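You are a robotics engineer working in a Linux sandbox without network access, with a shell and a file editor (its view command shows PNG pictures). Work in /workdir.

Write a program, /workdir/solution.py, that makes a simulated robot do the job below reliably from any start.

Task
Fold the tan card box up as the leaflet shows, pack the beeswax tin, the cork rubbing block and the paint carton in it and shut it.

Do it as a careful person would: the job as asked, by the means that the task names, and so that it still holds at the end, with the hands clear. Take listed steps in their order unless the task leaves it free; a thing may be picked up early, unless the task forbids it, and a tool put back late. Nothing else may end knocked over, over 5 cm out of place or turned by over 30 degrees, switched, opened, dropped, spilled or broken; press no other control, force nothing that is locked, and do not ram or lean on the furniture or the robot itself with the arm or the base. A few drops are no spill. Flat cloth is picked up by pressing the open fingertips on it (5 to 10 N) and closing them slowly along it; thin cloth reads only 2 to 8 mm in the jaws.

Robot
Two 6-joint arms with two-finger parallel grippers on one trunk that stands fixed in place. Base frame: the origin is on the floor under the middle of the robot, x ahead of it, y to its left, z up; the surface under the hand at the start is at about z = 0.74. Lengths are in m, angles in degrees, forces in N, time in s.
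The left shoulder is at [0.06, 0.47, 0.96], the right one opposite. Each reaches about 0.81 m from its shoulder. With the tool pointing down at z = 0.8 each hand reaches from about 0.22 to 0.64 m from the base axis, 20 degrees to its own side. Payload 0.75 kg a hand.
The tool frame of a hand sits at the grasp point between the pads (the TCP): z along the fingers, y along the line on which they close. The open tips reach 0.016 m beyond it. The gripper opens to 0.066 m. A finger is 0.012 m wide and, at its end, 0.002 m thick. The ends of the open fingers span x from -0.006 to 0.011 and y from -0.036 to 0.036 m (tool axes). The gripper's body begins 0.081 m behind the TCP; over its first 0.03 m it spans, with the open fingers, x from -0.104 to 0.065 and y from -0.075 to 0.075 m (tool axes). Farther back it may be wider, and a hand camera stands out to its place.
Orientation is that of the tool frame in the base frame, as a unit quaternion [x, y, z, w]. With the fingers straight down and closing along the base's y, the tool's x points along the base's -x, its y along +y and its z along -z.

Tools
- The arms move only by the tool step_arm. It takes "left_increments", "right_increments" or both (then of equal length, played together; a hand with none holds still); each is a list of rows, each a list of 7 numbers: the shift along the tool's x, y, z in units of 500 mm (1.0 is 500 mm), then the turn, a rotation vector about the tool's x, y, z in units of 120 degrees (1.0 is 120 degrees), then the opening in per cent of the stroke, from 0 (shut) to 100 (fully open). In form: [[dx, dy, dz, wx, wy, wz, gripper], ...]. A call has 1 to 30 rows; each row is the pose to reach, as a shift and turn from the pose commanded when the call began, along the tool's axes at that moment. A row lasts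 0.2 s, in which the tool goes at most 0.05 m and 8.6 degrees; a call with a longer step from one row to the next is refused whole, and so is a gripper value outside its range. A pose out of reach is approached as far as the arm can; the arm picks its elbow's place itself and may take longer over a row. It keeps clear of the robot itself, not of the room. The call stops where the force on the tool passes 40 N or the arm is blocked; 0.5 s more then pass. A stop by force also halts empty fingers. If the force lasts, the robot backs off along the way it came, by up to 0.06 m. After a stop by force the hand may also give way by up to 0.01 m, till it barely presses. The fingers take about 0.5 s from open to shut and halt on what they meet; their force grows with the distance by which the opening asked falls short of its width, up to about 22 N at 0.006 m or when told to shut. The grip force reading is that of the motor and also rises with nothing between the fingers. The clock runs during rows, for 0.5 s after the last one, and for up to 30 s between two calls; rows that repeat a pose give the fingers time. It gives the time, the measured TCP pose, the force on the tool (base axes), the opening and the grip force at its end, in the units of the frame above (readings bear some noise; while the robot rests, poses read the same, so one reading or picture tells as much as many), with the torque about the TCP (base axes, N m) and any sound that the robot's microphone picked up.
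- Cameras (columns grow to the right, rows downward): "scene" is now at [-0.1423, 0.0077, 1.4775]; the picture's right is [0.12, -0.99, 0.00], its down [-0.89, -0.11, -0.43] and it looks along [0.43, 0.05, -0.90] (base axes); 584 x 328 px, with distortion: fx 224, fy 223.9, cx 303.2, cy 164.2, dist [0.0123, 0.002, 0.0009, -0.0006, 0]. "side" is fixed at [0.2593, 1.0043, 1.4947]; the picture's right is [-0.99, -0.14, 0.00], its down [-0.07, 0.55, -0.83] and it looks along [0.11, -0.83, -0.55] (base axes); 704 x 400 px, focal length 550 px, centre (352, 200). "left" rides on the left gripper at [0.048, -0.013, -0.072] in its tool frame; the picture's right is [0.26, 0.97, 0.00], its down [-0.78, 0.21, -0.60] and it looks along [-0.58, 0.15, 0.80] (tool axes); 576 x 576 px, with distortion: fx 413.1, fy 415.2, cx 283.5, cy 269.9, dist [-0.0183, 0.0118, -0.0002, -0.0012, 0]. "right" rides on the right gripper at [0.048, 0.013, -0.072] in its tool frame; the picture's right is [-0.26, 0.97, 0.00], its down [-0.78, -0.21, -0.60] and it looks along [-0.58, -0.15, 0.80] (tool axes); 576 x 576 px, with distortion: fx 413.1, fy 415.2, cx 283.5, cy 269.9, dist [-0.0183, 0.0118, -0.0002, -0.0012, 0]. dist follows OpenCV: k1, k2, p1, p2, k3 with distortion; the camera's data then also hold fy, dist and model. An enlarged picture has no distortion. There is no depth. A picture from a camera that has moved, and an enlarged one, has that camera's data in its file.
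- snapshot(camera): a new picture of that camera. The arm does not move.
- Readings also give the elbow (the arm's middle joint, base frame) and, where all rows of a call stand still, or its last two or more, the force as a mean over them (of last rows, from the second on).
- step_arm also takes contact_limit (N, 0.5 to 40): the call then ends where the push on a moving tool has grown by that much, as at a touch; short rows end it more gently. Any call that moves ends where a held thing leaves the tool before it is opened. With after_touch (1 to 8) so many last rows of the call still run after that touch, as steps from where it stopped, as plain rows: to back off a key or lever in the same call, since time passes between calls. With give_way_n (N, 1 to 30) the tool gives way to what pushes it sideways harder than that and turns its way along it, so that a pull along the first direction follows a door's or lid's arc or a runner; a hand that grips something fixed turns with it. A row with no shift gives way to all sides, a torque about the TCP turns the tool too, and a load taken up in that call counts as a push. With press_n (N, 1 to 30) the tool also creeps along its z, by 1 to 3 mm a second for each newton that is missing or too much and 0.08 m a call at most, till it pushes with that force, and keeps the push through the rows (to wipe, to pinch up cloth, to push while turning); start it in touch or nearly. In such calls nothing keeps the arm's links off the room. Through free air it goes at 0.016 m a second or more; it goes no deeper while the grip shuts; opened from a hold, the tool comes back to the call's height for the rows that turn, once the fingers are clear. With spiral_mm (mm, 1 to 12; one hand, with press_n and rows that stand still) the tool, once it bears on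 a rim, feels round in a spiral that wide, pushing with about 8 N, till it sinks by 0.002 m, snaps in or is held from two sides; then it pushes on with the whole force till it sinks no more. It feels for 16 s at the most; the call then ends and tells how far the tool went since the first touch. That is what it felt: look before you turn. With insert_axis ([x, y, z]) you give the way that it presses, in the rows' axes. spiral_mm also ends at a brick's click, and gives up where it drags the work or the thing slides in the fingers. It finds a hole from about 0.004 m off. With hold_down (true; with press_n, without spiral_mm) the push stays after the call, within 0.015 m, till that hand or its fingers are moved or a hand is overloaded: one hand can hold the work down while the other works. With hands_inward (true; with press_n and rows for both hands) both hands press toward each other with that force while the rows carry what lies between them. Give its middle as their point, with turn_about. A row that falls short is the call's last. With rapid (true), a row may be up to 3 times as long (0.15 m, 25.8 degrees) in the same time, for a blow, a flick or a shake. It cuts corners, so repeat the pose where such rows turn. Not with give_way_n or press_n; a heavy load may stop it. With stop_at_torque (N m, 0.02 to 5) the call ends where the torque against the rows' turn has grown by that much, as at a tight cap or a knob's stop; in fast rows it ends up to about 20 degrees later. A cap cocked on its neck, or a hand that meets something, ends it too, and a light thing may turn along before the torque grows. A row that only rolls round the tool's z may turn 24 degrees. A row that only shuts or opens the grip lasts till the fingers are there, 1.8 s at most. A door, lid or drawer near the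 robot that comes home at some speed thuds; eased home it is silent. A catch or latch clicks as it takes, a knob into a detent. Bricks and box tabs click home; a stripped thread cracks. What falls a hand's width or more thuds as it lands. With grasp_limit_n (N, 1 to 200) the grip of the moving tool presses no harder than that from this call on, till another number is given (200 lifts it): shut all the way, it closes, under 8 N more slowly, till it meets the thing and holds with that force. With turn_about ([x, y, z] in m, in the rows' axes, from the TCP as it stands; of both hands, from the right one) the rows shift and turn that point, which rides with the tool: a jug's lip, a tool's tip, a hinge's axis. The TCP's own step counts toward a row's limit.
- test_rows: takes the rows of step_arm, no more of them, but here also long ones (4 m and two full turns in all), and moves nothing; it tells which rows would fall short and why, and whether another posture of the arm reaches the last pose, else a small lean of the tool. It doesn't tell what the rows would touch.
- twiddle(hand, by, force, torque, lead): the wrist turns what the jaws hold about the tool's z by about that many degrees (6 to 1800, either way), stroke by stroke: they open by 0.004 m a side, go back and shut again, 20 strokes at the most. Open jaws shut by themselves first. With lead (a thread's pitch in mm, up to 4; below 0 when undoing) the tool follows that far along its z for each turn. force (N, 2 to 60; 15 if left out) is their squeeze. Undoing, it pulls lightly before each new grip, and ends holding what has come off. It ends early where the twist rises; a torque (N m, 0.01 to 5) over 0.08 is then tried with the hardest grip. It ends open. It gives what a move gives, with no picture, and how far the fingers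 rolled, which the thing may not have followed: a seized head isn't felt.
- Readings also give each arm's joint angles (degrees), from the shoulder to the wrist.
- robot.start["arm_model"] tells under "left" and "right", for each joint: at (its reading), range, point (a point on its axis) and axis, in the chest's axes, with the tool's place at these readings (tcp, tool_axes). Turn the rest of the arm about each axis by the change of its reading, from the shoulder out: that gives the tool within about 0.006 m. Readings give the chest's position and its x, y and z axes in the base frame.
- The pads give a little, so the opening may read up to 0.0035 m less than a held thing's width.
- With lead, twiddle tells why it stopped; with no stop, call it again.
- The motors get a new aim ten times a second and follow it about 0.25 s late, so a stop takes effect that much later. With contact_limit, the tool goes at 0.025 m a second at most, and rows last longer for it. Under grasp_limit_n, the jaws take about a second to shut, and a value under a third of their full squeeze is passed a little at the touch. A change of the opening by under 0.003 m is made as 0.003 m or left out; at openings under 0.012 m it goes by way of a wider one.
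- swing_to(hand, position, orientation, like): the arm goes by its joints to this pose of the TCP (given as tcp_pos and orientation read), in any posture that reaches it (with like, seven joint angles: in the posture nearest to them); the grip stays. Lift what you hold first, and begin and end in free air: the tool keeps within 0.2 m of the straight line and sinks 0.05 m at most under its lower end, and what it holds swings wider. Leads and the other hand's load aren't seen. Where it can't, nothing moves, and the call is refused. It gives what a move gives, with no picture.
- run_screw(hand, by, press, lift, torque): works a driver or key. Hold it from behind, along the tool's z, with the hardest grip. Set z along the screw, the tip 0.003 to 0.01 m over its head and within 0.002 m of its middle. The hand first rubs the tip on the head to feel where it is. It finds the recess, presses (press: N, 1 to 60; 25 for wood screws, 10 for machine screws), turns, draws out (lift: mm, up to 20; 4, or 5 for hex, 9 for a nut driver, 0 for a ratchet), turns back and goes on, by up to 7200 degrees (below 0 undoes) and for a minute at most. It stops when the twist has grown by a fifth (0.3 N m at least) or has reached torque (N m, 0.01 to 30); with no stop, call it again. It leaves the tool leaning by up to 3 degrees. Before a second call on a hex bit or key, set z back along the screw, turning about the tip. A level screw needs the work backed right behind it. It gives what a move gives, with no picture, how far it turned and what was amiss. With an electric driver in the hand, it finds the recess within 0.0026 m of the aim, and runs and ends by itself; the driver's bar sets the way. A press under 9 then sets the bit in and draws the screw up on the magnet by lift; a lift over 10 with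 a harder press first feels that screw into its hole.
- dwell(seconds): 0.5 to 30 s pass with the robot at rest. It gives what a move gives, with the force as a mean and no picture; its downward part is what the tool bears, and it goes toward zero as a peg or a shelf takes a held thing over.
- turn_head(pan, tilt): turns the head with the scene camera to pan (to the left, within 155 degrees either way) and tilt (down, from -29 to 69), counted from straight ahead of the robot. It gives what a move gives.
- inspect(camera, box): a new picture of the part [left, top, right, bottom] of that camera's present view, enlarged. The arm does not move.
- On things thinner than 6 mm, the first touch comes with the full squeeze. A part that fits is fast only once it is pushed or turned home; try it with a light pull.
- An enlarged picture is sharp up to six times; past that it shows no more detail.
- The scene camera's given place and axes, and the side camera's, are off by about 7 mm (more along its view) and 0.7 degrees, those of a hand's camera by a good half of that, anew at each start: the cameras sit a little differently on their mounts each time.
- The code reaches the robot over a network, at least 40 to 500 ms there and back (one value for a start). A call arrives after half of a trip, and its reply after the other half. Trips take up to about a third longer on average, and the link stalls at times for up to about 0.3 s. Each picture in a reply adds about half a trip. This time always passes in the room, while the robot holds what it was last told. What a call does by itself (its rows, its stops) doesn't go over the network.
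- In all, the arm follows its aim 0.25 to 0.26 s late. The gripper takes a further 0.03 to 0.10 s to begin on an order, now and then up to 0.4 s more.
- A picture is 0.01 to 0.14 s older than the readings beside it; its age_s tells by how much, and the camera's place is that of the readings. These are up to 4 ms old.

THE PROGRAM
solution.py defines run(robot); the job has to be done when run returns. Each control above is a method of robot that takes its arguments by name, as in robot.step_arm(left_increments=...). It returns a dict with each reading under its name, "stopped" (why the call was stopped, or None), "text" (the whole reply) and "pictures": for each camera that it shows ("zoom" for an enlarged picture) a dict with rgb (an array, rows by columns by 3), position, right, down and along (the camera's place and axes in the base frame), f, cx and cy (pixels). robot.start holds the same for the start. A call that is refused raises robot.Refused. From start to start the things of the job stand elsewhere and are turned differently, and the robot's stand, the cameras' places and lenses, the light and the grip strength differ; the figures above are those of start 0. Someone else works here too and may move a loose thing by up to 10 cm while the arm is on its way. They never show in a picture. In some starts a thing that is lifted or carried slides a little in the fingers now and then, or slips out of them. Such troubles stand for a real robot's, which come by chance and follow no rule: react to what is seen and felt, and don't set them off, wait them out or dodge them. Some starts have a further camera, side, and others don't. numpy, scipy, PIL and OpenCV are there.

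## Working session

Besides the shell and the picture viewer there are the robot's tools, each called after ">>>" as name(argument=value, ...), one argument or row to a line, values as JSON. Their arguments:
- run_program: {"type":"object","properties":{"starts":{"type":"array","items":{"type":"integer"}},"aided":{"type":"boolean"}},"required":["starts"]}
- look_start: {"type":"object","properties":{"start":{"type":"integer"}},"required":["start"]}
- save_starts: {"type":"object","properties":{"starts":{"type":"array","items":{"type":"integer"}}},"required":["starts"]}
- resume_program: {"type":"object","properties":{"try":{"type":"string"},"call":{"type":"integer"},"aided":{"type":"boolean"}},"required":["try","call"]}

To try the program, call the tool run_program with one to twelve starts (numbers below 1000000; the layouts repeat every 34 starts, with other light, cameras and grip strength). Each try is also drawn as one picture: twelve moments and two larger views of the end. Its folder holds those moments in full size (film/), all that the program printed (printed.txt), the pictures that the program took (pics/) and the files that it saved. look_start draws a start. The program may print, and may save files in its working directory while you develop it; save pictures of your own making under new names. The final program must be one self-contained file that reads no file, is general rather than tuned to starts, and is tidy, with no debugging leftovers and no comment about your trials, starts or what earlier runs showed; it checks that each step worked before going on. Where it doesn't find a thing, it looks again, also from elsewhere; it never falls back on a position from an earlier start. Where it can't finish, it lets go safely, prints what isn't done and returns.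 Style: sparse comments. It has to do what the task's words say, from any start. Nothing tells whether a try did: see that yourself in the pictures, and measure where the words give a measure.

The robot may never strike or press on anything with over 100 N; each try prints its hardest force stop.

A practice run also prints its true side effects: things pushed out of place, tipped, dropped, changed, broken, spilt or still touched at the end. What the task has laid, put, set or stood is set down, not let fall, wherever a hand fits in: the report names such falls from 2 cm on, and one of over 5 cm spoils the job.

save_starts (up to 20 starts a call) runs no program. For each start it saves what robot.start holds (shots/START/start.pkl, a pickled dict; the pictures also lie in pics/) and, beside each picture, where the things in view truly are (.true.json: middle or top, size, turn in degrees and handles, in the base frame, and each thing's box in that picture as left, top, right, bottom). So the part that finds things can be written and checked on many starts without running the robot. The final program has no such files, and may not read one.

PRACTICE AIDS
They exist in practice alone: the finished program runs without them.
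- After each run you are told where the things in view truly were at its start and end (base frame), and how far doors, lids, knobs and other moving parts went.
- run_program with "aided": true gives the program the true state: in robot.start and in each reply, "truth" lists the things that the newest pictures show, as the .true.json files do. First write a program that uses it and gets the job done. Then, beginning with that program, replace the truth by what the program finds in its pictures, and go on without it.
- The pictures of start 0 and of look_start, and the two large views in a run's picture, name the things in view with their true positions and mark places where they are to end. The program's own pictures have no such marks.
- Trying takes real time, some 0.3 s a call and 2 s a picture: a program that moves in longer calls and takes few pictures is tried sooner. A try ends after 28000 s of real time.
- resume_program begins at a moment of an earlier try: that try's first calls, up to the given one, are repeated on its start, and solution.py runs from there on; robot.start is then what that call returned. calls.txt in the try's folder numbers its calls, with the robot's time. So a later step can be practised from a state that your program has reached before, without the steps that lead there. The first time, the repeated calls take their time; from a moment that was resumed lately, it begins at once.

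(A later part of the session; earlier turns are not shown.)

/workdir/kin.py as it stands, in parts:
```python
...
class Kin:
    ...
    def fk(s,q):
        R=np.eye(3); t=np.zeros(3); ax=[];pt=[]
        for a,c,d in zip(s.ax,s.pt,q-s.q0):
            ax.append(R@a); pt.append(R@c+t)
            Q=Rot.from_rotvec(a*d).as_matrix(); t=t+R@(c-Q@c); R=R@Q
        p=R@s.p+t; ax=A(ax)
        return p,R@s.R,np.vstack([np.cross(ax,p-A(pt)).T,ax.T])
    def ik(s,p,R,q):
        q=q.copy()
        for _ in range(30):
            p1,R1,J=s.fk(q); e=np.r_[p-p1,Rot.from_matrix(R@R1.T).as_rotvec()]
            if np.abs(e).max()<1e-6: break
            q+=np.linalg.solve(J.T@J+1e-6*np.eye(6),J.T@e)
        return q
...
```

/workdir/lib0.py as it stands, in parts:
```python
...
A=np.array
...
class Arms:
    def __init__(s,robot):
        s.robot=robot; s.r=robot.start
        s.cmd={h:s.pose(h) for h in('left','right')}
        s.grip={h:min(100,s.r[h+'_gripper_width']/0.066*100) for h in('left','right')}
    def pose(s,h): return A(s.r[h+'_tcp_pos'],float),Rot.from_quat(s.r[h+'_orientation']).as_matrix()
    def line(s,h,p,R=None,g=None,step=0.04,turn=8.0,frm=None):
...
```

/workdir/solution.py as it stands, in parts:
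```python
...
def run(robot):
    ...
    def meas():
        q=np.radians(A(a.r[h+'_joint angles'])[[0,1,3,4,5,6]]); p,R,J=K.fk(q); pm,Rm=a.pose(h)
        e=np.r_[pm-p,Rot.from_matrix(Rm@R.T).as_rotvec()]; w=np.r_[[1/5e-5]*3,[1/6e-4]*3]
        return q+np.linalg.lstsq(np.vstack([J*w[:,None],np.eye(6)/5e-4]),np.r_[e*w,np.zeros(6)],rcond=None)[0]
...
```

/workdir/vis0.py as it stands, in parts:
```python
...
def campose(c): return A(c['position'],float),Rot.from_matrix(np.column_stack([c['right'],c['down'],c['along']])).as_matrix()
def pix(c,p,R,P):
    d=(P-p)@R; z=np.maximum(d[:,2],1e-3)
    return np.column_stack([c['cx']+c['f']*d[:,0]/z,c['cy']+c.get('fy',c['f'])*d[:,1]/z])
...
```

View /workdir/m.png

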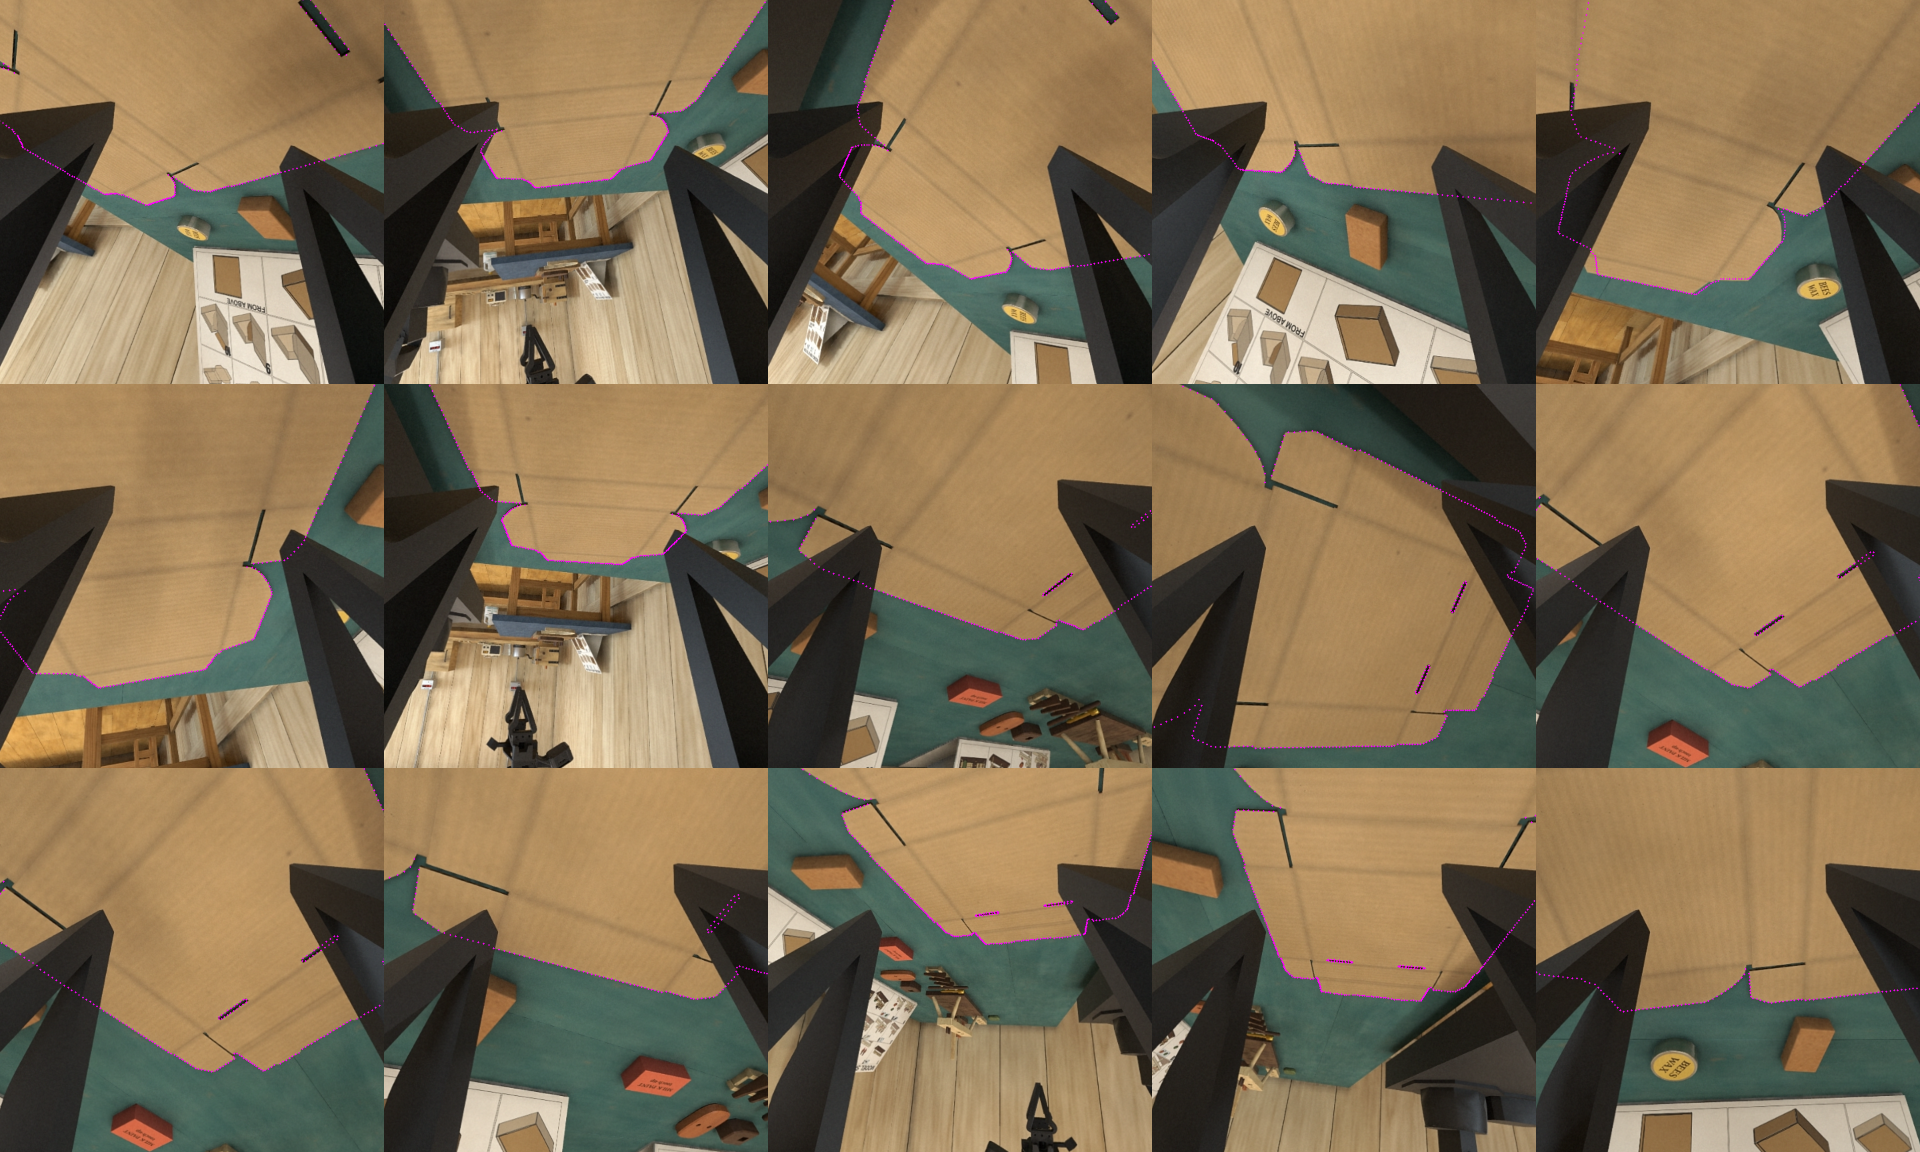

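```bash
cd /workdir; cat > t2.py <<'E'
import pickle,sys
from vis0 import *
from kin import Kin
np.set_printoptions(precision=2,suppress=True,linewidth=200)
for run in('006_start4','006_start1'):
    D=pickle.load(open(f'runs/{run}/log.pkl','rb')); F=pickle.load(open(run+'.fit','rb'))
    for h in('left','right'):
        K=Kin(D['start']['arm_model'][h],A([0,0,0.96]))
        S=[]
        for l,p1,R1,p,R,n,m,sd in F:
            if l['h']!=h or n<0.93*m or sd[:3].max()>0.002 or np.linalg.norm(p1-p)>0.03: continue
            q=np.radians(A(l['q'])[[0,1,3,4,5,6]]); q=K.ik(*l['pose'],q); pt,Rt,J=K.fk(q)
            S.append((q,Rt.T@(p-pt),Rt.T@R,p1,R1,sd,J,np.sign(K.ik(*l['cmd'],q)-q)))
        def res(x,mode):
            r=[]
            for q,pc,Rc,p1,R1,sd,J,sg in S:
                dq=x[:6].copy()
                if mode>=1: dq+=x[12:18]*J[2]
                if mode==2: dq+=x[18:24]*sg
                pt,Rt,_=K.fk(q+dq); pp=pt+Rt@(pc+x[6:9]); RR=Rt@Rot.from_rotvec(x[9:12]).as_matrix()@Rc
                e=pp+RR[:,2]*.1-p1-R1[:,2]*.1
                r.append(np.r_[e*1000,np.degrees(Rot.from_matrix(RR@R1.T).as_rotvec())*4])
            return np.r_[np.ravel(r),x[6:9]/0.004,x[9:12]/0.007,x[12:18]/.1,x[18:]/.01]
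        for mode in(0,1,2):
            r=least_squares(res,np.zeros(24),args=(mode,),loss='soft_l1'); x=r.x; e=r.fun[:-18].reshape(-1,6)
            print(run,h,len(S),mode,'rms',e.std(0)/[1,1,1,4,4,4],'dq',np.degrees(x[:6]),'cam',x[6:9]*1000,np.degrees(x[9:12]), np.degrees(x[12:12+6*mode]))
E
python3 t2.py
```

```text
006_start4 left 24 0 rms [1.16 0.63 0.88 0.22 0.1  0.1 ] dq [-1.31 -0.98  1.51  3.99 -1.86 -1.34] cam [-1.88 -2.88  2.42] [ 0.13 -0.35  0.03] []
006_start4 left 24 1 rms [1.13 0.6  0.62 0.17 0.12 0.09] dq [-1.25 -2.37  2.37  3.96 -2.03 -1.24] cam [-1.88 -2.35  3.15] [ 0.23 -0.23  0.03] [ 0.   -2.39  2.27 -0.35 -2.22  0.01]
006_start4 left 24 2 rms [1.12 0.57 0.62 0.17 0.12 0.09] dq [-1.25 -2.33  2.38  3.96 -2.05 -1.24] cam [-1.84 -2.34  3.12] [ 0.24 -0.23  0.03] [-0.   -2.32  2.31 -0.27 -2.34  0.01  0.01 -0.   -0.01  0.   -0.03  0.  ]
006_start4 right 20 0 rms [0.63 0.88 0.42 0.11 0.11 0.12] dq [ 1.01 -0.23  0.22 -1.61 -1.11 -1.56] cam [ 3.29  1.06 -2.21] [ 0.33 -0.09 -0.01] []
006_start4 right 20 1 rms [0.59 0.85 0.33 0.11 0.13 0.13] dq [ 1.   -0.65  0.59 -1.58 -1.11 -1.56] cam [ 3.3   1.13 -1.84] [ 0.32 -0.06 -0.01] [ 0.   -0.71  1.21 -0.65 -2.36 -0.  ]
006_start4 right 20 2 rms [0.62 0.84 0.32 0.1  0.12 0.12] dq [ 1.   -0.7   0.57 -1.62 -1.11 -1.55] cam [ 3.3   1.08 -1.87] [ 0.32 -0.06 -0.01] [-0.   -0.83  1.13 -0.61 -2.12 -0.    0.01 -0.02 -0.02  0.04 -0.01  0.03]
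006_start1 left 20 0 rms [0.79 0.66 0.79 0.19 0.13 0.08] dq [ 0.1  -1.02  1.51  0.65 -2.33 -0.33] cam [-1.05 -6.11 -0.06] [-0.45 -0.07  0.03] []
006_start1 left 20 1 rms [0.82 0.61 0.53 0.14 0.14 0.08] dq [ 0.14 -2.31  2.58  0.64 -2.51 -0.26] cam [-1.1  -5.49  1.11] [-0.31  0.06  0.03] [-0.   -1.98  2.74 -0.59 -2.59  0.  ]
006_start1 left 20 2 rms [0.8  0.61 0.52 0.14 0.14 0.08] dq [ 0.15 -2.28  2.5   0.62 -2.54 -0.24] cam [-1.05 -5.44  1.09] [-0.31  0.06  0.03] [ 0.   -1.93  2.48 -0.7  -2.61  0.   -0.    0.   -0.02  0.01 -0.04 -0.01]
006_start1 right 19 0 rms [0.62 0.84 0.6  0.07 0.11 0.1 ] dq [-0.06  0.95 -1.22 -1.17  2.04  4.17] cam [-1.26 -2.71 -1.3 ] [ 0.16 -0.15  0.02] []
006_start1 right 19 1 rms [0.59 0.85 0.36 0.07 0.11 0.09] dq [-0.04  1.49 -1.81 -1.25  2.03  4.19] cam [-1.22 -2.85 -1.46] [ 0.16 -0.16  0.02] [ 0.    1.01 -1.95  1.45  2.17 -0.  ]
006_start1 right 19 2 rms [0.56 0.77 0.36 0.06 0.13 0.09] dq [-0.03  1.43 -1.9  -1.31  2.05  4.21] cam [-1.23 -2.88 -1.41] [ 0.16 -0.17  0.02] [-0.    0.88 -2.24  1.22  2.44 -0.   -0.   -0.01  0.02 -0.07  0.01 -0.03]
```

```bash
cd /workdir; cat > t3.py <<'E'
import pickle,sys
from vis0 import *
from kin import Kin
np.set_printoptions(precision=2,suppress=True,linewidth=200)
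AX=[];AY=[]
for run in('006_start4','006_start1'):
    D=pickle.load(open(f'runs/{run}/log.pkl','rb'))
    for h in('left','right'):
        K=Kin(D['start']['arm_model'][h],A([0,0,0.96]))
        L=[l for l in D['L'] if l['h']==h]; R_=[]; prev=None
        for k,l in enumerate(L):
            q=np.radians(A(l['q'])[[0,1,3,4,5,6]]); qm=K.ik(*l['pose'],q); qc=K.ik(*l['cmd'],q); J=K.fk(qm)[2]
            if k%4: R_.append((np.degrees(qc-qm),np.degrees(qm-prev),J[2],np.r_[l['F'],l['T']],J))
            prev=qm
        print(run,h)
        for i in range(6):
            S=[r for r in R_ if abs(r[1][i])>0.4]
            X=A([[1,r[2][i],np.sign(r[1][i])] for r in S]); y=A([r[0][i] for r in S])
            c=np.linalg.lstsq(np.vstack([X,np.eye(3)*.1]),np.r_[y,0,0,0],rcond=None)[0]; print('  ',i,len(S),c,'res %.2f'%np.std(y-X@c),'Jz',X[:,1].min().round(2),X[:,1].max().round(2))
        AX+=[np.r_[r[0]] for r in R_]; AY+=[np.r_[r[4][:3].T@r[3][:3],r[4][3:].T@r[3][3:]] for r in R_]
AX=A(AX);AY=A(AY)
for i in range(6):
    X=np.c_[AX,np.ones(len(AX))]
    for nm,y in(('F',AY[:,i]),('T',AY[:,6+i]),('F+T',AY[:,i]+AY[:,6+i])):
        c=np.linalg.lstsq(X,y,rcond=None)[0]; print(i,nm,c,np.std(y-X@c).round(2))
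E
python3 t3.py
```

```text
006_start4 left
   0 36 [0.04 0.   0.15] res 0.10 Jz -0.0 -0.0
   1 26 [1.55 4.08 1.06] res 0.20 Jz -0.57 -0.38
   2 37 [-0.1  -0.63  0.33] res 0.24 Jz -0.33 -0.25
   3 35 [0.23 0.25 0.16] res 0.25 Jz -0.03 0.07
   4 40 [-0.17 -0.71  0.21] res 0.22 Jz -0.08 0.05
   5 39 [-0.03  0.    0.12] res 0.28 Jz -0.0 0.0
006_start4 right
   0 34 [0.02 0.   0.19] res 0.09 Jz 0.0 0.0
   1 33 [0.99 3.04 1.19] res 0.23 Jz -0.58 -0.43
   2 38 [0.55 2.   0.34] res 0.34 Jz -0.35 -0.24
   3 39 [ 0.25 -1.12  0.13] res 0.17 Jz -0.03 0.12
   4 35 [-0.01 -0.02  0.13] res 0.23 Jz -0.08 0.05
   5 39 [-0.07  0.    0.14] res 0.25 Jz -0.0 0.0
006_start1 left
   0 36 [-0.02  0.    0.12] res 0.09 Jz -0.0 -0.0
   1 27 [1.97 5.15 1.02] res 0.26 Jz -0.57 -0.38
   2 36 [1.16 3.53 0.32] res 0.28 Jz -0.33 -0.26
   3 39 [0.21 0.87 0.08] res 0.24 Jz -0.03 0.07
   4 40 [-0.21 -2.74  0.16] res 0.22 Jz -0.08 0.04
   5 37 [-0.04  0.01  0.17] res 0.27 Jz -0.0 0.0
006_start1 right
   0 35 [0.05 0.   0.13] res 0.09 Jz 0.0 0.0
   1 31 [0.23 1.36 1.16] res 0.20 Jz -0.58 -0.43
   2 38 [-0.16 -0.3   0.39] res 0.28 Jz -0.35 -0.24
   3 39 [-0.17 -1.64  0.14] res 0.28 Jz -0.03 0.12
   4 37 [-0.    2.47  0.22] res 0.25 Jz -0.07 0.05
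   5 38 [0.15 0.01 0.15] res 0.33 Jz -0.0 0.0
0 F [-1.45  0.32 -0.36 -0.15 -0.14  0.22  0.18] 0.5
0 T [ 0.04 -0.01  0.03  0.08 -0.05  0.03 -0.02] 0.07
0 F+T [-1.41  0.31 -0.33 -0.06 -0.19  0.25  0.16] 0.46
1 F [ 0.83 -0.24 -1.84  0.59 -0.44  0.24  0.34] 1.0
1 T [-0.06 -0.09 -0.03 -0.01 -0.27 -0.05 -0.06] 0.16
1 F+T [ 0.78 -0.34 -1.88  0.59 -0.7   0.19  0.28] 0.88
2 F [ 1.07  1.8  -3.67  0.7  -2.07  0.1   0.8 ] 1.66
2 T [-0.06 -0.09 -0.03 -0.01 -0.27 -0.05 -0.06] 0.16
2 F+T [ 1.01  1.7  -3.7   0.7  -2.34  0.05  0.75] 1.53
3 F [-0.23 -0.04  0.25  0.07  0.14  0.05 -0.06] 0.2
3 T [ 0.14 -0.01 -0.03 -0.08 -0.03 -0.08 -0.01] 0.06
3 F+T [-0.09 -0.05  0.22 -0.02  0.11 -0.03 -0.06] 0.2
4 F [ 0.53  1.57 -1.77  0.7  -1.13  0.28  0.58] 1.05
4 T [-0.01 -0.09 -0.02  0.02 -0.28 -0.05 -0.07] 0.18
4 F+T [ 0.52  1.48 -1.79  0.72 -1.4   0.23  0.52] 0.94
5 F [-0. -0.  0.  0.  0.  0. -0.] 0.0
5 T [ 0.04 -0.01 -0.02 -0.06 -0.   -0.07 -0.  ] 0.03
5 F+T [ 0.04 -0.01 -0.02 -0.06 -0.   -0.07 -0.  ] 0.03
```

```bash
cd /workdir; cat > t4.py <<'E'
import pickle,sys,json
from vis0 import *
np.set_printoptions(precision=4,suppress=True,linewidth=200)
# deck edge: find in scene + side pictures of start 4
st=pickle.load(open('shots/4/start.pkl','rb'))
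c=st['pictures']['side']; im=c['rgb'].copy()
p,R=campose(c)
for z,col in((0.82,(255,0,0)),(0.84,(0,255,0)),(0.80,(0,128,255))):
    x=-0.1198+(0.2135+0.1198)*(1.5034-z)/(1.5034-0.7425)
    print(z,x)
    for u in pix(c,p,R,A([[x,y,z] for y in np.arange(-0.5,0.7,0.02)])): cv2.circle(im,(int(u[0]),int(u[1])),1,col,-1)
Image.fromarray(im).resize((1408,800)).save('m.png')
E
python3 t4.py
```

```text
0.82 0.17955237219082665
0.84 0.17079169404652383
0.8 0.18831305033512946
```

View /workdir/m.png

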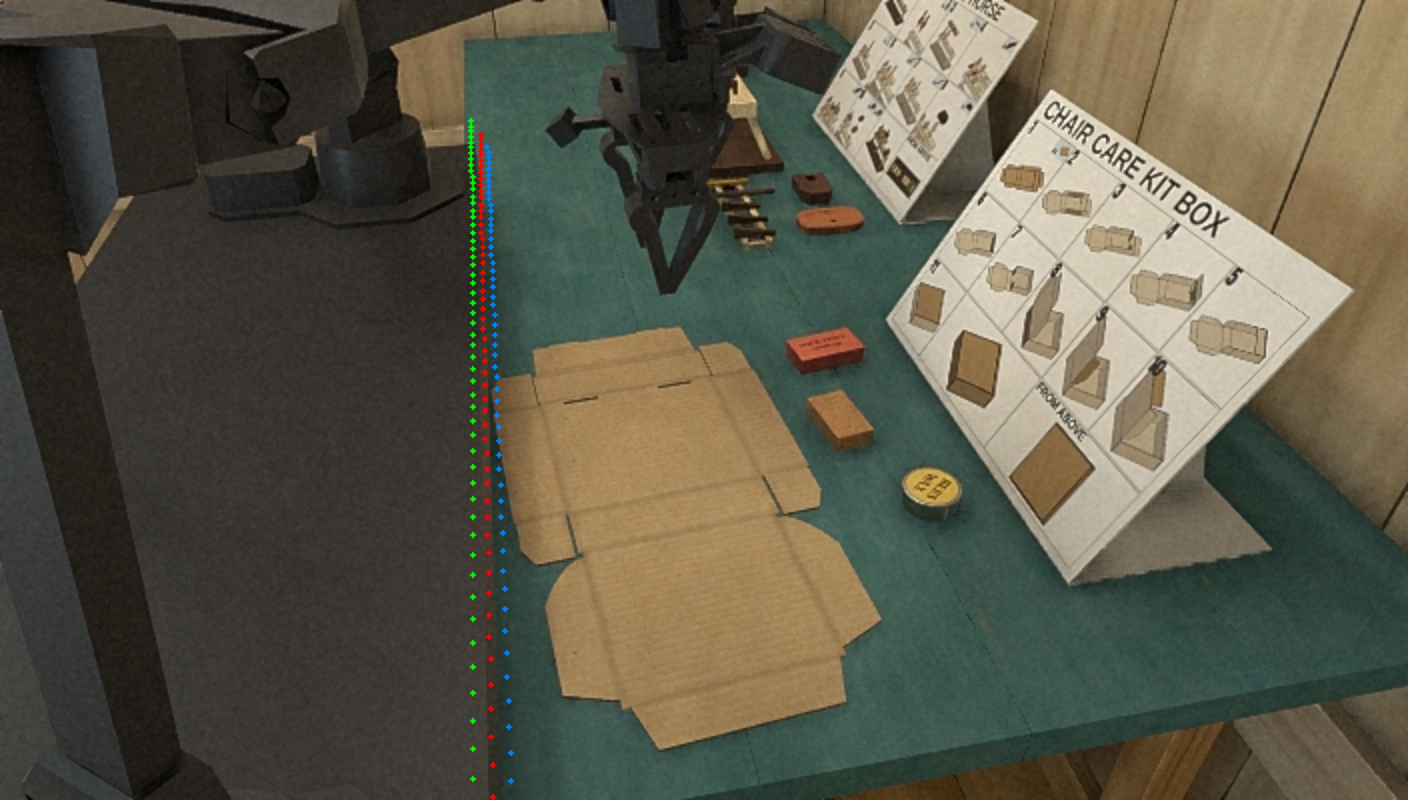

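```bash
mkdir -p /workdir/src; cd /workdir; cat > src/a_base.py <<'E'
import cv2
import numpy as np
from scipy.ndimage import map_coordinates
from scipy.optimize import least_squares
from scipy.spatial.transform import Rotation

# Lengths are in mm. The box frame lies on the table under the middle of the
# box's floor: Y points to the front wall, X to the side away from the robot.
TABLE = 740.0
CARD = 3.0
TIP = 16.0
STROKE = 66.0
HANDS = ("left", "right")
EX, EY, EZ = np.eye(3)


class Failed(Exception):
    pass


def vec(*a):
    return np.array(a, float)


def unit(v):
    return np.asarray(v, float) / np.linalg.norm(v)


def expm(w):
    return cv2.Rodrigues(np.asarray(w, float))[0]


def logm(R):
    return Rotation.from_matrix(R).as_rotvec()


def rot(axis, deg):
    return expm(unit(axis) * np.radians(deg))


def frame(z, y):
    z = unit(z)
    y = unit(y - z * (z @ y))
    return np.column_stack([np.cross(y, z), y, z])


def polar(r, deg):
    return r * np.cos(np.radians(deg)), r * np.sin(np.radians(deg))


class Place:
    """A pose on the table."""

    def __init__(self, x, y, yaw):
        self.x, self.y, self.yaw = x, y, yaw
        self.o, self.R = vec(x, y, TABLE), rot(EZ, yaw)

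    def world(self, p):
        return np.asarray(p, float) @ self.R.T + self.o

    def local(self, p):
        return (np.asarray(p, float) - self.o) @ self.R

    def __str__(self):
        return "(%.1f, %.1f, %.1f deg)" % (self.x, self.y, self.yaw)

E
cat > src/b_arm.py <<'E'

class Arm:
    """Kinematics of one arm, with its joint offsets and friction."""

    USED = [0, 1, 3, 4, 5, 6]
    FRICTION = np.radians([0.14, 1.1, 0.35, 0.13, 0.18, 0.14])
    STIFFNESS = vec(80, 130, 230, 30, 40, 10) * 1000

    def __init__(self, name, start):
        m = start["arm_model"][name]
        chest = vec(*start["chest position"]) * 1000
        self.name = name
        self.at = np.radians(m["at"])[self.USED]
        self.range = np.radians(m["range"])[self.USED]
        self.points = np.array(m["point"])[self.USED] * 1000 + chest
        self.axes = np.array([unit(m["axis"][i]) for i in self.USED])
        self.tcp = vec(*m["tcp"]) * 1000 + chest
        self.tool = Rotation.from_matrix(np.array(m["tool_axes"]).T).as_matrix()
        self.calib = np.zeros(15)
        self.bias = np.zeros(6)
        self.way = np.zeros(6)
        self.read(start)
        self.aim = self.reading
        self.goal = self.pose()
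        self.gap = min(self.width, STROKE)

    def fk(self, q):
        R, t, axes, points = np.eye(3), np.zeros(3), [], []
        for a, c, d in zip(self.axes, self.points, q - self.at):
            axes.append(R @ a)
            points.append(R @ c + t)
            Q = expm(a * d)
            t, R = t + R @ (c - Q @ c), R @ Q
        p, axes = R @ self.tcp + t, np.array(axes)
        return p, R @ self.tool, np.vstack([np.cross(axes, p - points).T, axes.T])

    def true_fk(self, q, calib=None, lever=None):
        c = self.calib if calib is None else calib
        lever = self.fk(q)[2][2] if lever is None else lever
        d = c[:6].copy()
        d[[1, 2, 4]] += c[6:9] * (lever[[1, 2, 4]] + (500, 290, 0)) / 1000
        p, R, J = self.fk(q + d)
        return p + TIP * R[:, 2], R, J

    def ik(self, tip, R, q):
        """Joint readings at which the fingertips truly lie at this pose, and the miss."""
        w = vec(1, 1, 1, 200, 200, 200)
        for _ in range(40):
            p, Q, J = self.true_fk(q)
            e = np.r_[tip - TIP * R[:, 2] - p + TIP * Q[:, 2], logm(R @ Q.T)] * w
            if np.abs(e).max() < 0.03:
                break
            J = J * w[:, None]
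            step = np.linalg.solve(J.T @ J + 30 * np.eye(6), J.T @ e)
            q = q + step * min(1, 0.3 / np.abs(step).max())
            q = np.clip(q, self.range[:, 0] + 0.04, self.range[:, 1] - 0.04)
        return q, np.linalg.norm(e)

    def read(self, reply):
        pos = vec(*reply[self.name + "_tcp_pos"]) * 1000
        R = Rotation.from_quat(reply[self.name + "_orientation"]).as_matrix()
        q = np.radians(reply[self.name + "_joint angles"])[self.USED]
        p, Q, J = self.fk(q)
        w = vec(20, 20, 20, 1600, 1600, 1600)
        e = np.r_[pos - p, logm(R @ Q.T)] * w
        A = np.vstack([J * w[:, None], np.eye(6) * 2000])
        self.q = q + np.linalg.lstsq(A, np.r_[e, np.zeros(6)], rcond=None)[0]
        self.reading = pos, R
        self.width = reply[self.name + "_gripper_width"] * 1000

    def pose(self):
        return self.true_fk(self.q)[:2]

    def sag(self, J):
        return np.radians(vec(0, -0.45 + 0.003 * (J[2, 1] + 490), 0, 0, 0, 0)) + self.bias

    def aims(self, path):
        """Poses to command, so that the arm follows the path in spite of its friction."""
        q, out = self.q, []
        for tip, R, gap, force in path:
            nxt, miss = self.ik(tip, R, q)
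            if miss > 12:
                raise Failed("the %s hand can't reach %s" % (self.name, tip.round()))
            self.way = np.clip(self.way + (nxt - q) / np.radians(0.15), -1, 1)
            q, J = nxt, self.fk(nxt)[2]
            push = 0 if force is None else J[:3].T @ force / self.STIFFNESS
            out.append((*self.fk(q + self.sag(J) + self.way * self.FRICTION + push)[:2], gap))
        self.wanted = q
        return out

E
cat > src/c_vision.py <<'E'

# One half of the flat blank's outline; None breaks the line at a slit.
OUTLINE = [
    (0, 188.7), (33, 188.7), (35, 191.7), (66, 191.7), (68, 188.7), (86, 188.7), (88.7, 135.6),
    (93, 135.6), None, (95, 135.6), (95, 142.7), (128.7, 142.7), (138.3, 123), (138.3, 83.3),
    (140.3, 83.3), (140.3, -83.3), (138.3, -83.3), (138.3, -119.3), (128.3, -139), (95, -139), None,
    (87.3, -141.7), (95, -142.6), (103, -148), (110, -156), (117, -166), (123, -176), (127.7, -185.3),
    (127.7, -274.3), (87.3, -290), (87.3, -297.3), (82, -297.3), (70.5, -337.5), (0, -337.5), None,
    (32.7, 82), (32.7, 77.3), (69, 77.3), (69, 82), (32.7, 82)]


def blank_edges(step=4):
    points, normals = [], []
    for a, b in zip(OUTLINE, OUTLINE[1:]):
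        if a and b:
            a, d = vec(*a), vec(*b) - a
            n = int(np.linalg.norm(d) / step)
            for k in range(n):
                p = a + d * (k + 0.5) / n
                for s in (1, -1):
                    points.append((s * p[0], p[1], CARD))
                    normals.append(unit((-s * d[1], d[0], 0)))
    return np.array(points), np.array(normals)


class View:
    """An undistorted picture with its camera's pose."""

    def __init__(self, pic):
        self.f = vec(pic["f"], pic.get("fy", pic["f"]))
        self.c = vec(pic["cx"], pic["cy"])
        self.rgb = np.ascontiguousarray(pic["rgb"])
        if pic.get("dist") is not None:
            K = np.array([[self.f[0], 0, self.c[0]], [0, self.f[1], self.c[1]], [0, 0, 1]])
            self.rgb = cv2.undistort(self.rgb, K, vec(*pic["dist"]))
        axes = np.column_stack([pic["right"], pic["down"], pic["along"]])
        self.given = vec(*pic["position"]) * 1000, Rotation.from_matrix(axes).as_matrix()
        self.pose = self.given
        im = cv2.GaussianBlur(self.rgb.astype(np.float32), (0, 0), 0.8)
        top = im.max(2)
        self.tan = im[..., 0] - im[..., 2]
        grey = ((top - im.min(2) < 0.24 * top) | (top < 25)).astype(np.uint8)
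        self.hidden = cv2.dilate(cv2.morphologyEx(grey, cv2.MORPH_OPEN, np.ones((11, 11))), np.ones((7, 7)))

    def pixels(self, P, pose=None):
        p, R = pose or self.pose
        d = (np.atleast_2d(P) - p) @ R
        return self.c + self.f * d[:, :2] / np.maximum(d[:, 2:], 1)

    def on_plane(self, uv, z):
        p, R = self.pose
        uv = np.atleast_2d(uv)
        rays = np.c_[(uv - self.c) / self.f, np.ones(len(uv))] @ R.T
        return p + rays * ((z - p[2]) / rays[:, 2:])

    def sample(self, image, uv, outside, order=1):
        return map_coordinates(image, [uv[..., 1], uv[..., 0]], order=order, cval=outside)

    def find_edges(self, P, N, reach, pose=None):
        """Where the card ends near the flat edge points P: their indices, pixels and normals."""
        p, R = pose or self.pose
        u = self.pixels(P, pose)
        t = self.pixels(P + np.cross(N, EZ), pose) - u
        n = self.pixels(P + N, pose) - u
        t /= np.linalg.norm(t, axis=1, keepdims=True) + 1e-9
        n -= t * (n * t).sum(1, keepdims=True)
        n /= np.linalg.norm(n, axis=1, keepdims=True) + 1e-9
        s = np.arange(-reach - 1, reach + 1.01, 0.5)
        S = u[:, None] + n[:, None] * s[None, :, None]
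        v, hidden = self.sample(self.tan, S, np.nan), self.sample(self.hidden, S, 1, 0)
        g = np.nan_to_num(v[:, :-4] - v[:, 4:]) * (hidden[:, 2:-2] == 0)
        i, k = np.arange(len(P)), g.argmax(1)
        ok = (g[i, k] > 10) & (k > 0) & (k < g.shape[1] - 1) & ((P - p) @ R[:, 2] > 30)
        k = np.clip(k, 1, g.shape[1] - 2)
        bend = np.minimum(g[i, k - 1] - 2 * g[i, k] + g[i, k + 1], -1e-6)
        off = s[2:-2][k] + np.clip(0.25 * (g[i, k - 1] - g[i, k + 1]) / bend, -0.5, 0.5)
        return i[ok], (u + n * off[:, None])[ok], n[ok]

    def align(self, P, N, reaches, turn=(0, 0, 0)):
        """The camera pose that lays the edge points on the picture, and how many fit."""
        p, R = self.pose
        pivot = p + 100 * R[:, 2]

        def moved(x):
            Q = expm(R @ x[3:])
            return pivot + Q @ (p - pivot) + x[:3], Q @ R

        x = np.r_[0.0, 0, 0, turn]
        for reach in reaches:
            i, uv, n = self.find_edges(P, N, reach, moved(x))
            weight = max(reach / 8, 0.5) / vec(8, 8, 8, 0.06, 0.06, 0.06)
            fit = least_squares(
                lambda y: np.r_[((self.pixels(P[i], moved(y)) - uv) * n).sum(1), y * weight], x,
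                loss="cauchy", f_scale=max(reach / 6, 0.7), x_scale=[1] * 3 + [0.01] * 3, max_nfev=12)
            x = fit.x
        return moved(x), int((np.abs(fit.fun[:-6]) < 1).sum())

E
cat > t5.py <<'E'
import pickle,sys,time
for f in('a_base','b_arm','c_vision'): exec(open(f'src/{f}.py').read())
np.set_printoptions(precision=2,suppress=True,linewidth=200)
P,N=blank_edges()
RES=[[] for _ in P]
for run,box in(('006_start4',(326,27,4.75)),('006_start1',(332,65,9.1))):
    D=pickle.load(open(f'runs/{run}/log.pkl','rb')); F=pickle.load(open(run+'.fit','rb')); B=Place(*box)
    for h in HANDS:
        arm=Arm(h,D['start']); S=[]
        for l,p1,R1,p,R,n,m,sd in F:
            if l['h']!=h or n<0.9*m or np.linalg.norm(p1-p)>0.03: continue
            arm.read({h+'_tcp_pos':l['pose'][0],h+'_orientation':Rotation.from_matrix(l['pose'][1]).as_quat(),h+'_joint angles':l['q'],h+'_gripper_width':0})
            v=View(l['pic']); v.pose=(p1*1000,R1); pt,Rt,J=arm.fk(arm.q)
            S.append((v,arm.q,J[2],Rt.T@(v.given[0]-pt-TIP*Rt[:,2]),Rt.T@v.given[1],v.find_edges(B.world(P),N@B.R.T,3)))
        def res(x,S):
            r=[]; b=Place(*x[15:18]); W=b.world(P)
            for v,q,lev,pc,Rc,(i,uv,n) in S:
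                pt,Rt,_=arm.true_fk(q,x[:15],lev)
                r.append(((v.pixels(W[i],(pt+Rt@(pc+x[9:12]),Rt@expm(x[12:15])@Rc))-uv)*n).sum(1))
            return r
        SD=np.r_[[.04]*6,[.04]*3,[3]*3,[.005]*3,1,1,.3]; x0=np.r_[np.zeros(15),box]
        def fit(S):
            r=least_squares(lambda x:np.r_[np.concatenate(res(x,S))/4,(x-x0)/SD],x0,x_scale=SD,loss='soft_l1',f_scale=.5); return r.x
        x=fit(S); r=res(x,S)
        for s,e in zip(S,r):
            for i,ee in zip(s[5][0],e):
                u=s[0].pixels(B.world(P[i]+N[i]))-s[0].pixels(B.world(P[i])); sc=abs(u[0]@s[5][2][list(s[5][0]).index(i)])
                if sc>0.8: RES[i].append(-ee/sc)
        print(run,h,len(S),'rms px %.2f'%np.median(np.abs(np.concatenate(r))),np.degrees(x[:9]),x[9:12],np.degrees(x[12:15]),x[15:])
        rng=np.random.default_rng(0)
        for n in(3,5,8):
            E=[]
            for t in range(5):
                x2=fit([S[i] for i in rng.choice(len(S),n,replace=False)])
                E+=[Place(*x2[15:]).local(arm.true_fk(s[1],x2[:15])[0])-Place(*x[15:]).local(arm.true_fk(s[1],x[:15])[0]) for s in S]
            print('   n',n,np.sqrt((np.array(E)**2).mean(0)),np.abs(E).max(0))
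k=0
for a,b in zip(OUTLINE,OUTLINE[1:]):
    if a and b:
        n=int(np.linalg.norm(vec(*b)-a)/4); 
        if n:
            f=lambda l:'%5.2f(%d)'%(np.median(l),len(l)) if l else '-'
            print(a,b,f(sum(RES[k:k+2*n:2],[])),f(sum(RES[k+1:k+2*n:2],[])))
        k+=2*n
E
time python3 t5.py
```

```text
006_start4 left 28 rms px 0.38 [-1.18 -0.43  0.79  4.21 -1.81 -1.37 -1.48  0.98 -0.92] [-2.4  -1.84  1.56] [ 0.27 -0.08  0.03] [326.77  23.91   4.61]
   n 3 [1.67 1.65 1.82] [3.34 2.94 4.27]
   n 5 [0.83 0.68 0.41] [1.94 1.57 0.78]
   n 8 [0.46 0.54 0.56] [0.96 1.29 1.16]
006_start4 right 26 rms px 0.20 [ 0.97  0.26 -0.47 -1.6  -0.85 -1.98  0.03 -0.11 -0.22] [ 3.14  0.93 -2.6 ] [ 0.3  -0.12 -0.02] [327.01  28.32   5.19]
   n 3 [1.31 1.26 1.8 ] [2.65 3.23 2.6 ]
   n 5 [0.7  0.92 1.82] [1.66 1.83 3.07]
   n 8 [0.61 0.59 1.12] [1.2  1.62 2.4 ]
006_start1 left 27 rms px 0.25 [-0.01 -0.34  0.72  0.71 -2.33 -0.64 -0.74  0.08  0.32] [-0.53 -5.42 -1.89] [-0.3   0.05  0.03] [335.17  63.98   8.89]
   n 3 [0.97 0.99 1.44] [2.41 2.38 3.3 ]
   n 5 [0.5  1.04 1.47] [1.05 2.4  2.66]
   n 8 [0.25 0.34 0.67] [0.79 1.2  1.5 ]
006_start1 right 24 rms px 0.25 [-0.37 -0.08  0.29 -0.94  1.59  4.23 -0.63  1.08 -1.13] [-1.59 -2.28  0.42] [ 0.25 -0.12  0.03] [331.11  60.84   8.45]
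   n 3 [1.1  2.59 2.16] [2.71 6.19 3.82]
   n 5 [0.7  1.41 1.31] [2.04 3.57 2.82]
   n 8 [0.41 0.46 0.5 ] [0.75 0.98 1.  ]
(0, 188.7) (33, 188.7)  0.21(42)  0.14(41)
(35, 191.7) (66, 191.7)  0.37(28)  0.04(21)
(68, 188.7) (86, 188.7)  0.21(12) -0.10(9)
(86, 188.7) (88.7, 135.6) -0.05(424) -0.16(185)
(88.7, 135.6) (93, 135.6) -0.07(21) -0.09(4)
(95, 135.6) (95, 142.7)  0.80(38)  0.83(15)
(95, 142.7) (128.7, 142.7)  0.12(130)  0.05(24)
(128.7, 142.7) (138.3, 123) -0.14(103) -0.35(14)
(138.3, 123) (138.3, 83.3)  0.09(350) -0.17(118)
(140.3, 83.3) (140.3, -83.3) -0.03(2627)  0.03(862)
(138.3, -83.3) (138.3, -119.3) -0.03(601)  0.13(140)
(138.3, -119.3) (128.3, -139) -0.11(214)  0.20(40)
(128.3, -139) (95, -139)  0.18(337)  0.31(127)
(87.3, -141.7) (95, -142.6)  0.35(47) -0.05(24)
(95, -142.6) (103, -148) -0.07(112) -0.46(55)
(103, -148) (110, -156)  0.33(121) -0.26(48)
(110, -156) (117, -166)  0.50(169) -0.13(55)
(117, -166) (123, -176)  0.16(106) -0.33(36)
(123, -176) (127.7, -185.3) -0.24(101) -0.68(36)
(127.7, -185.3) (127.7, -274.3) -0.20(655) -0.17(282)
(127.7, -274.3) (87.3, -290)  1.93(17) -
(87.3, -290) (87.3, -297.3)  0.19(26) -0.13(20)
(87.3, -297.3) (82, -297.3) - -
(82, -297.3) (70.5, -337.5) -0.01(157) -0.01(60)
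(70.5, -337.5) (0, -337.5)  1.06(14) -
(32.7, 82) (32.7, 77.3) -0.64(54) -0.70(41)
(32.7, 77.3) (69, 77.3)  0.24(431)  0.28(250)
(69, 77.3) (69, 82)  0.36(62)  0.49(29)
(69, 82) (32.7, 82)  0.03(407)  0.08(232)
real	0m22.178s
user	0m37.084s
sys	0m0.599s
```

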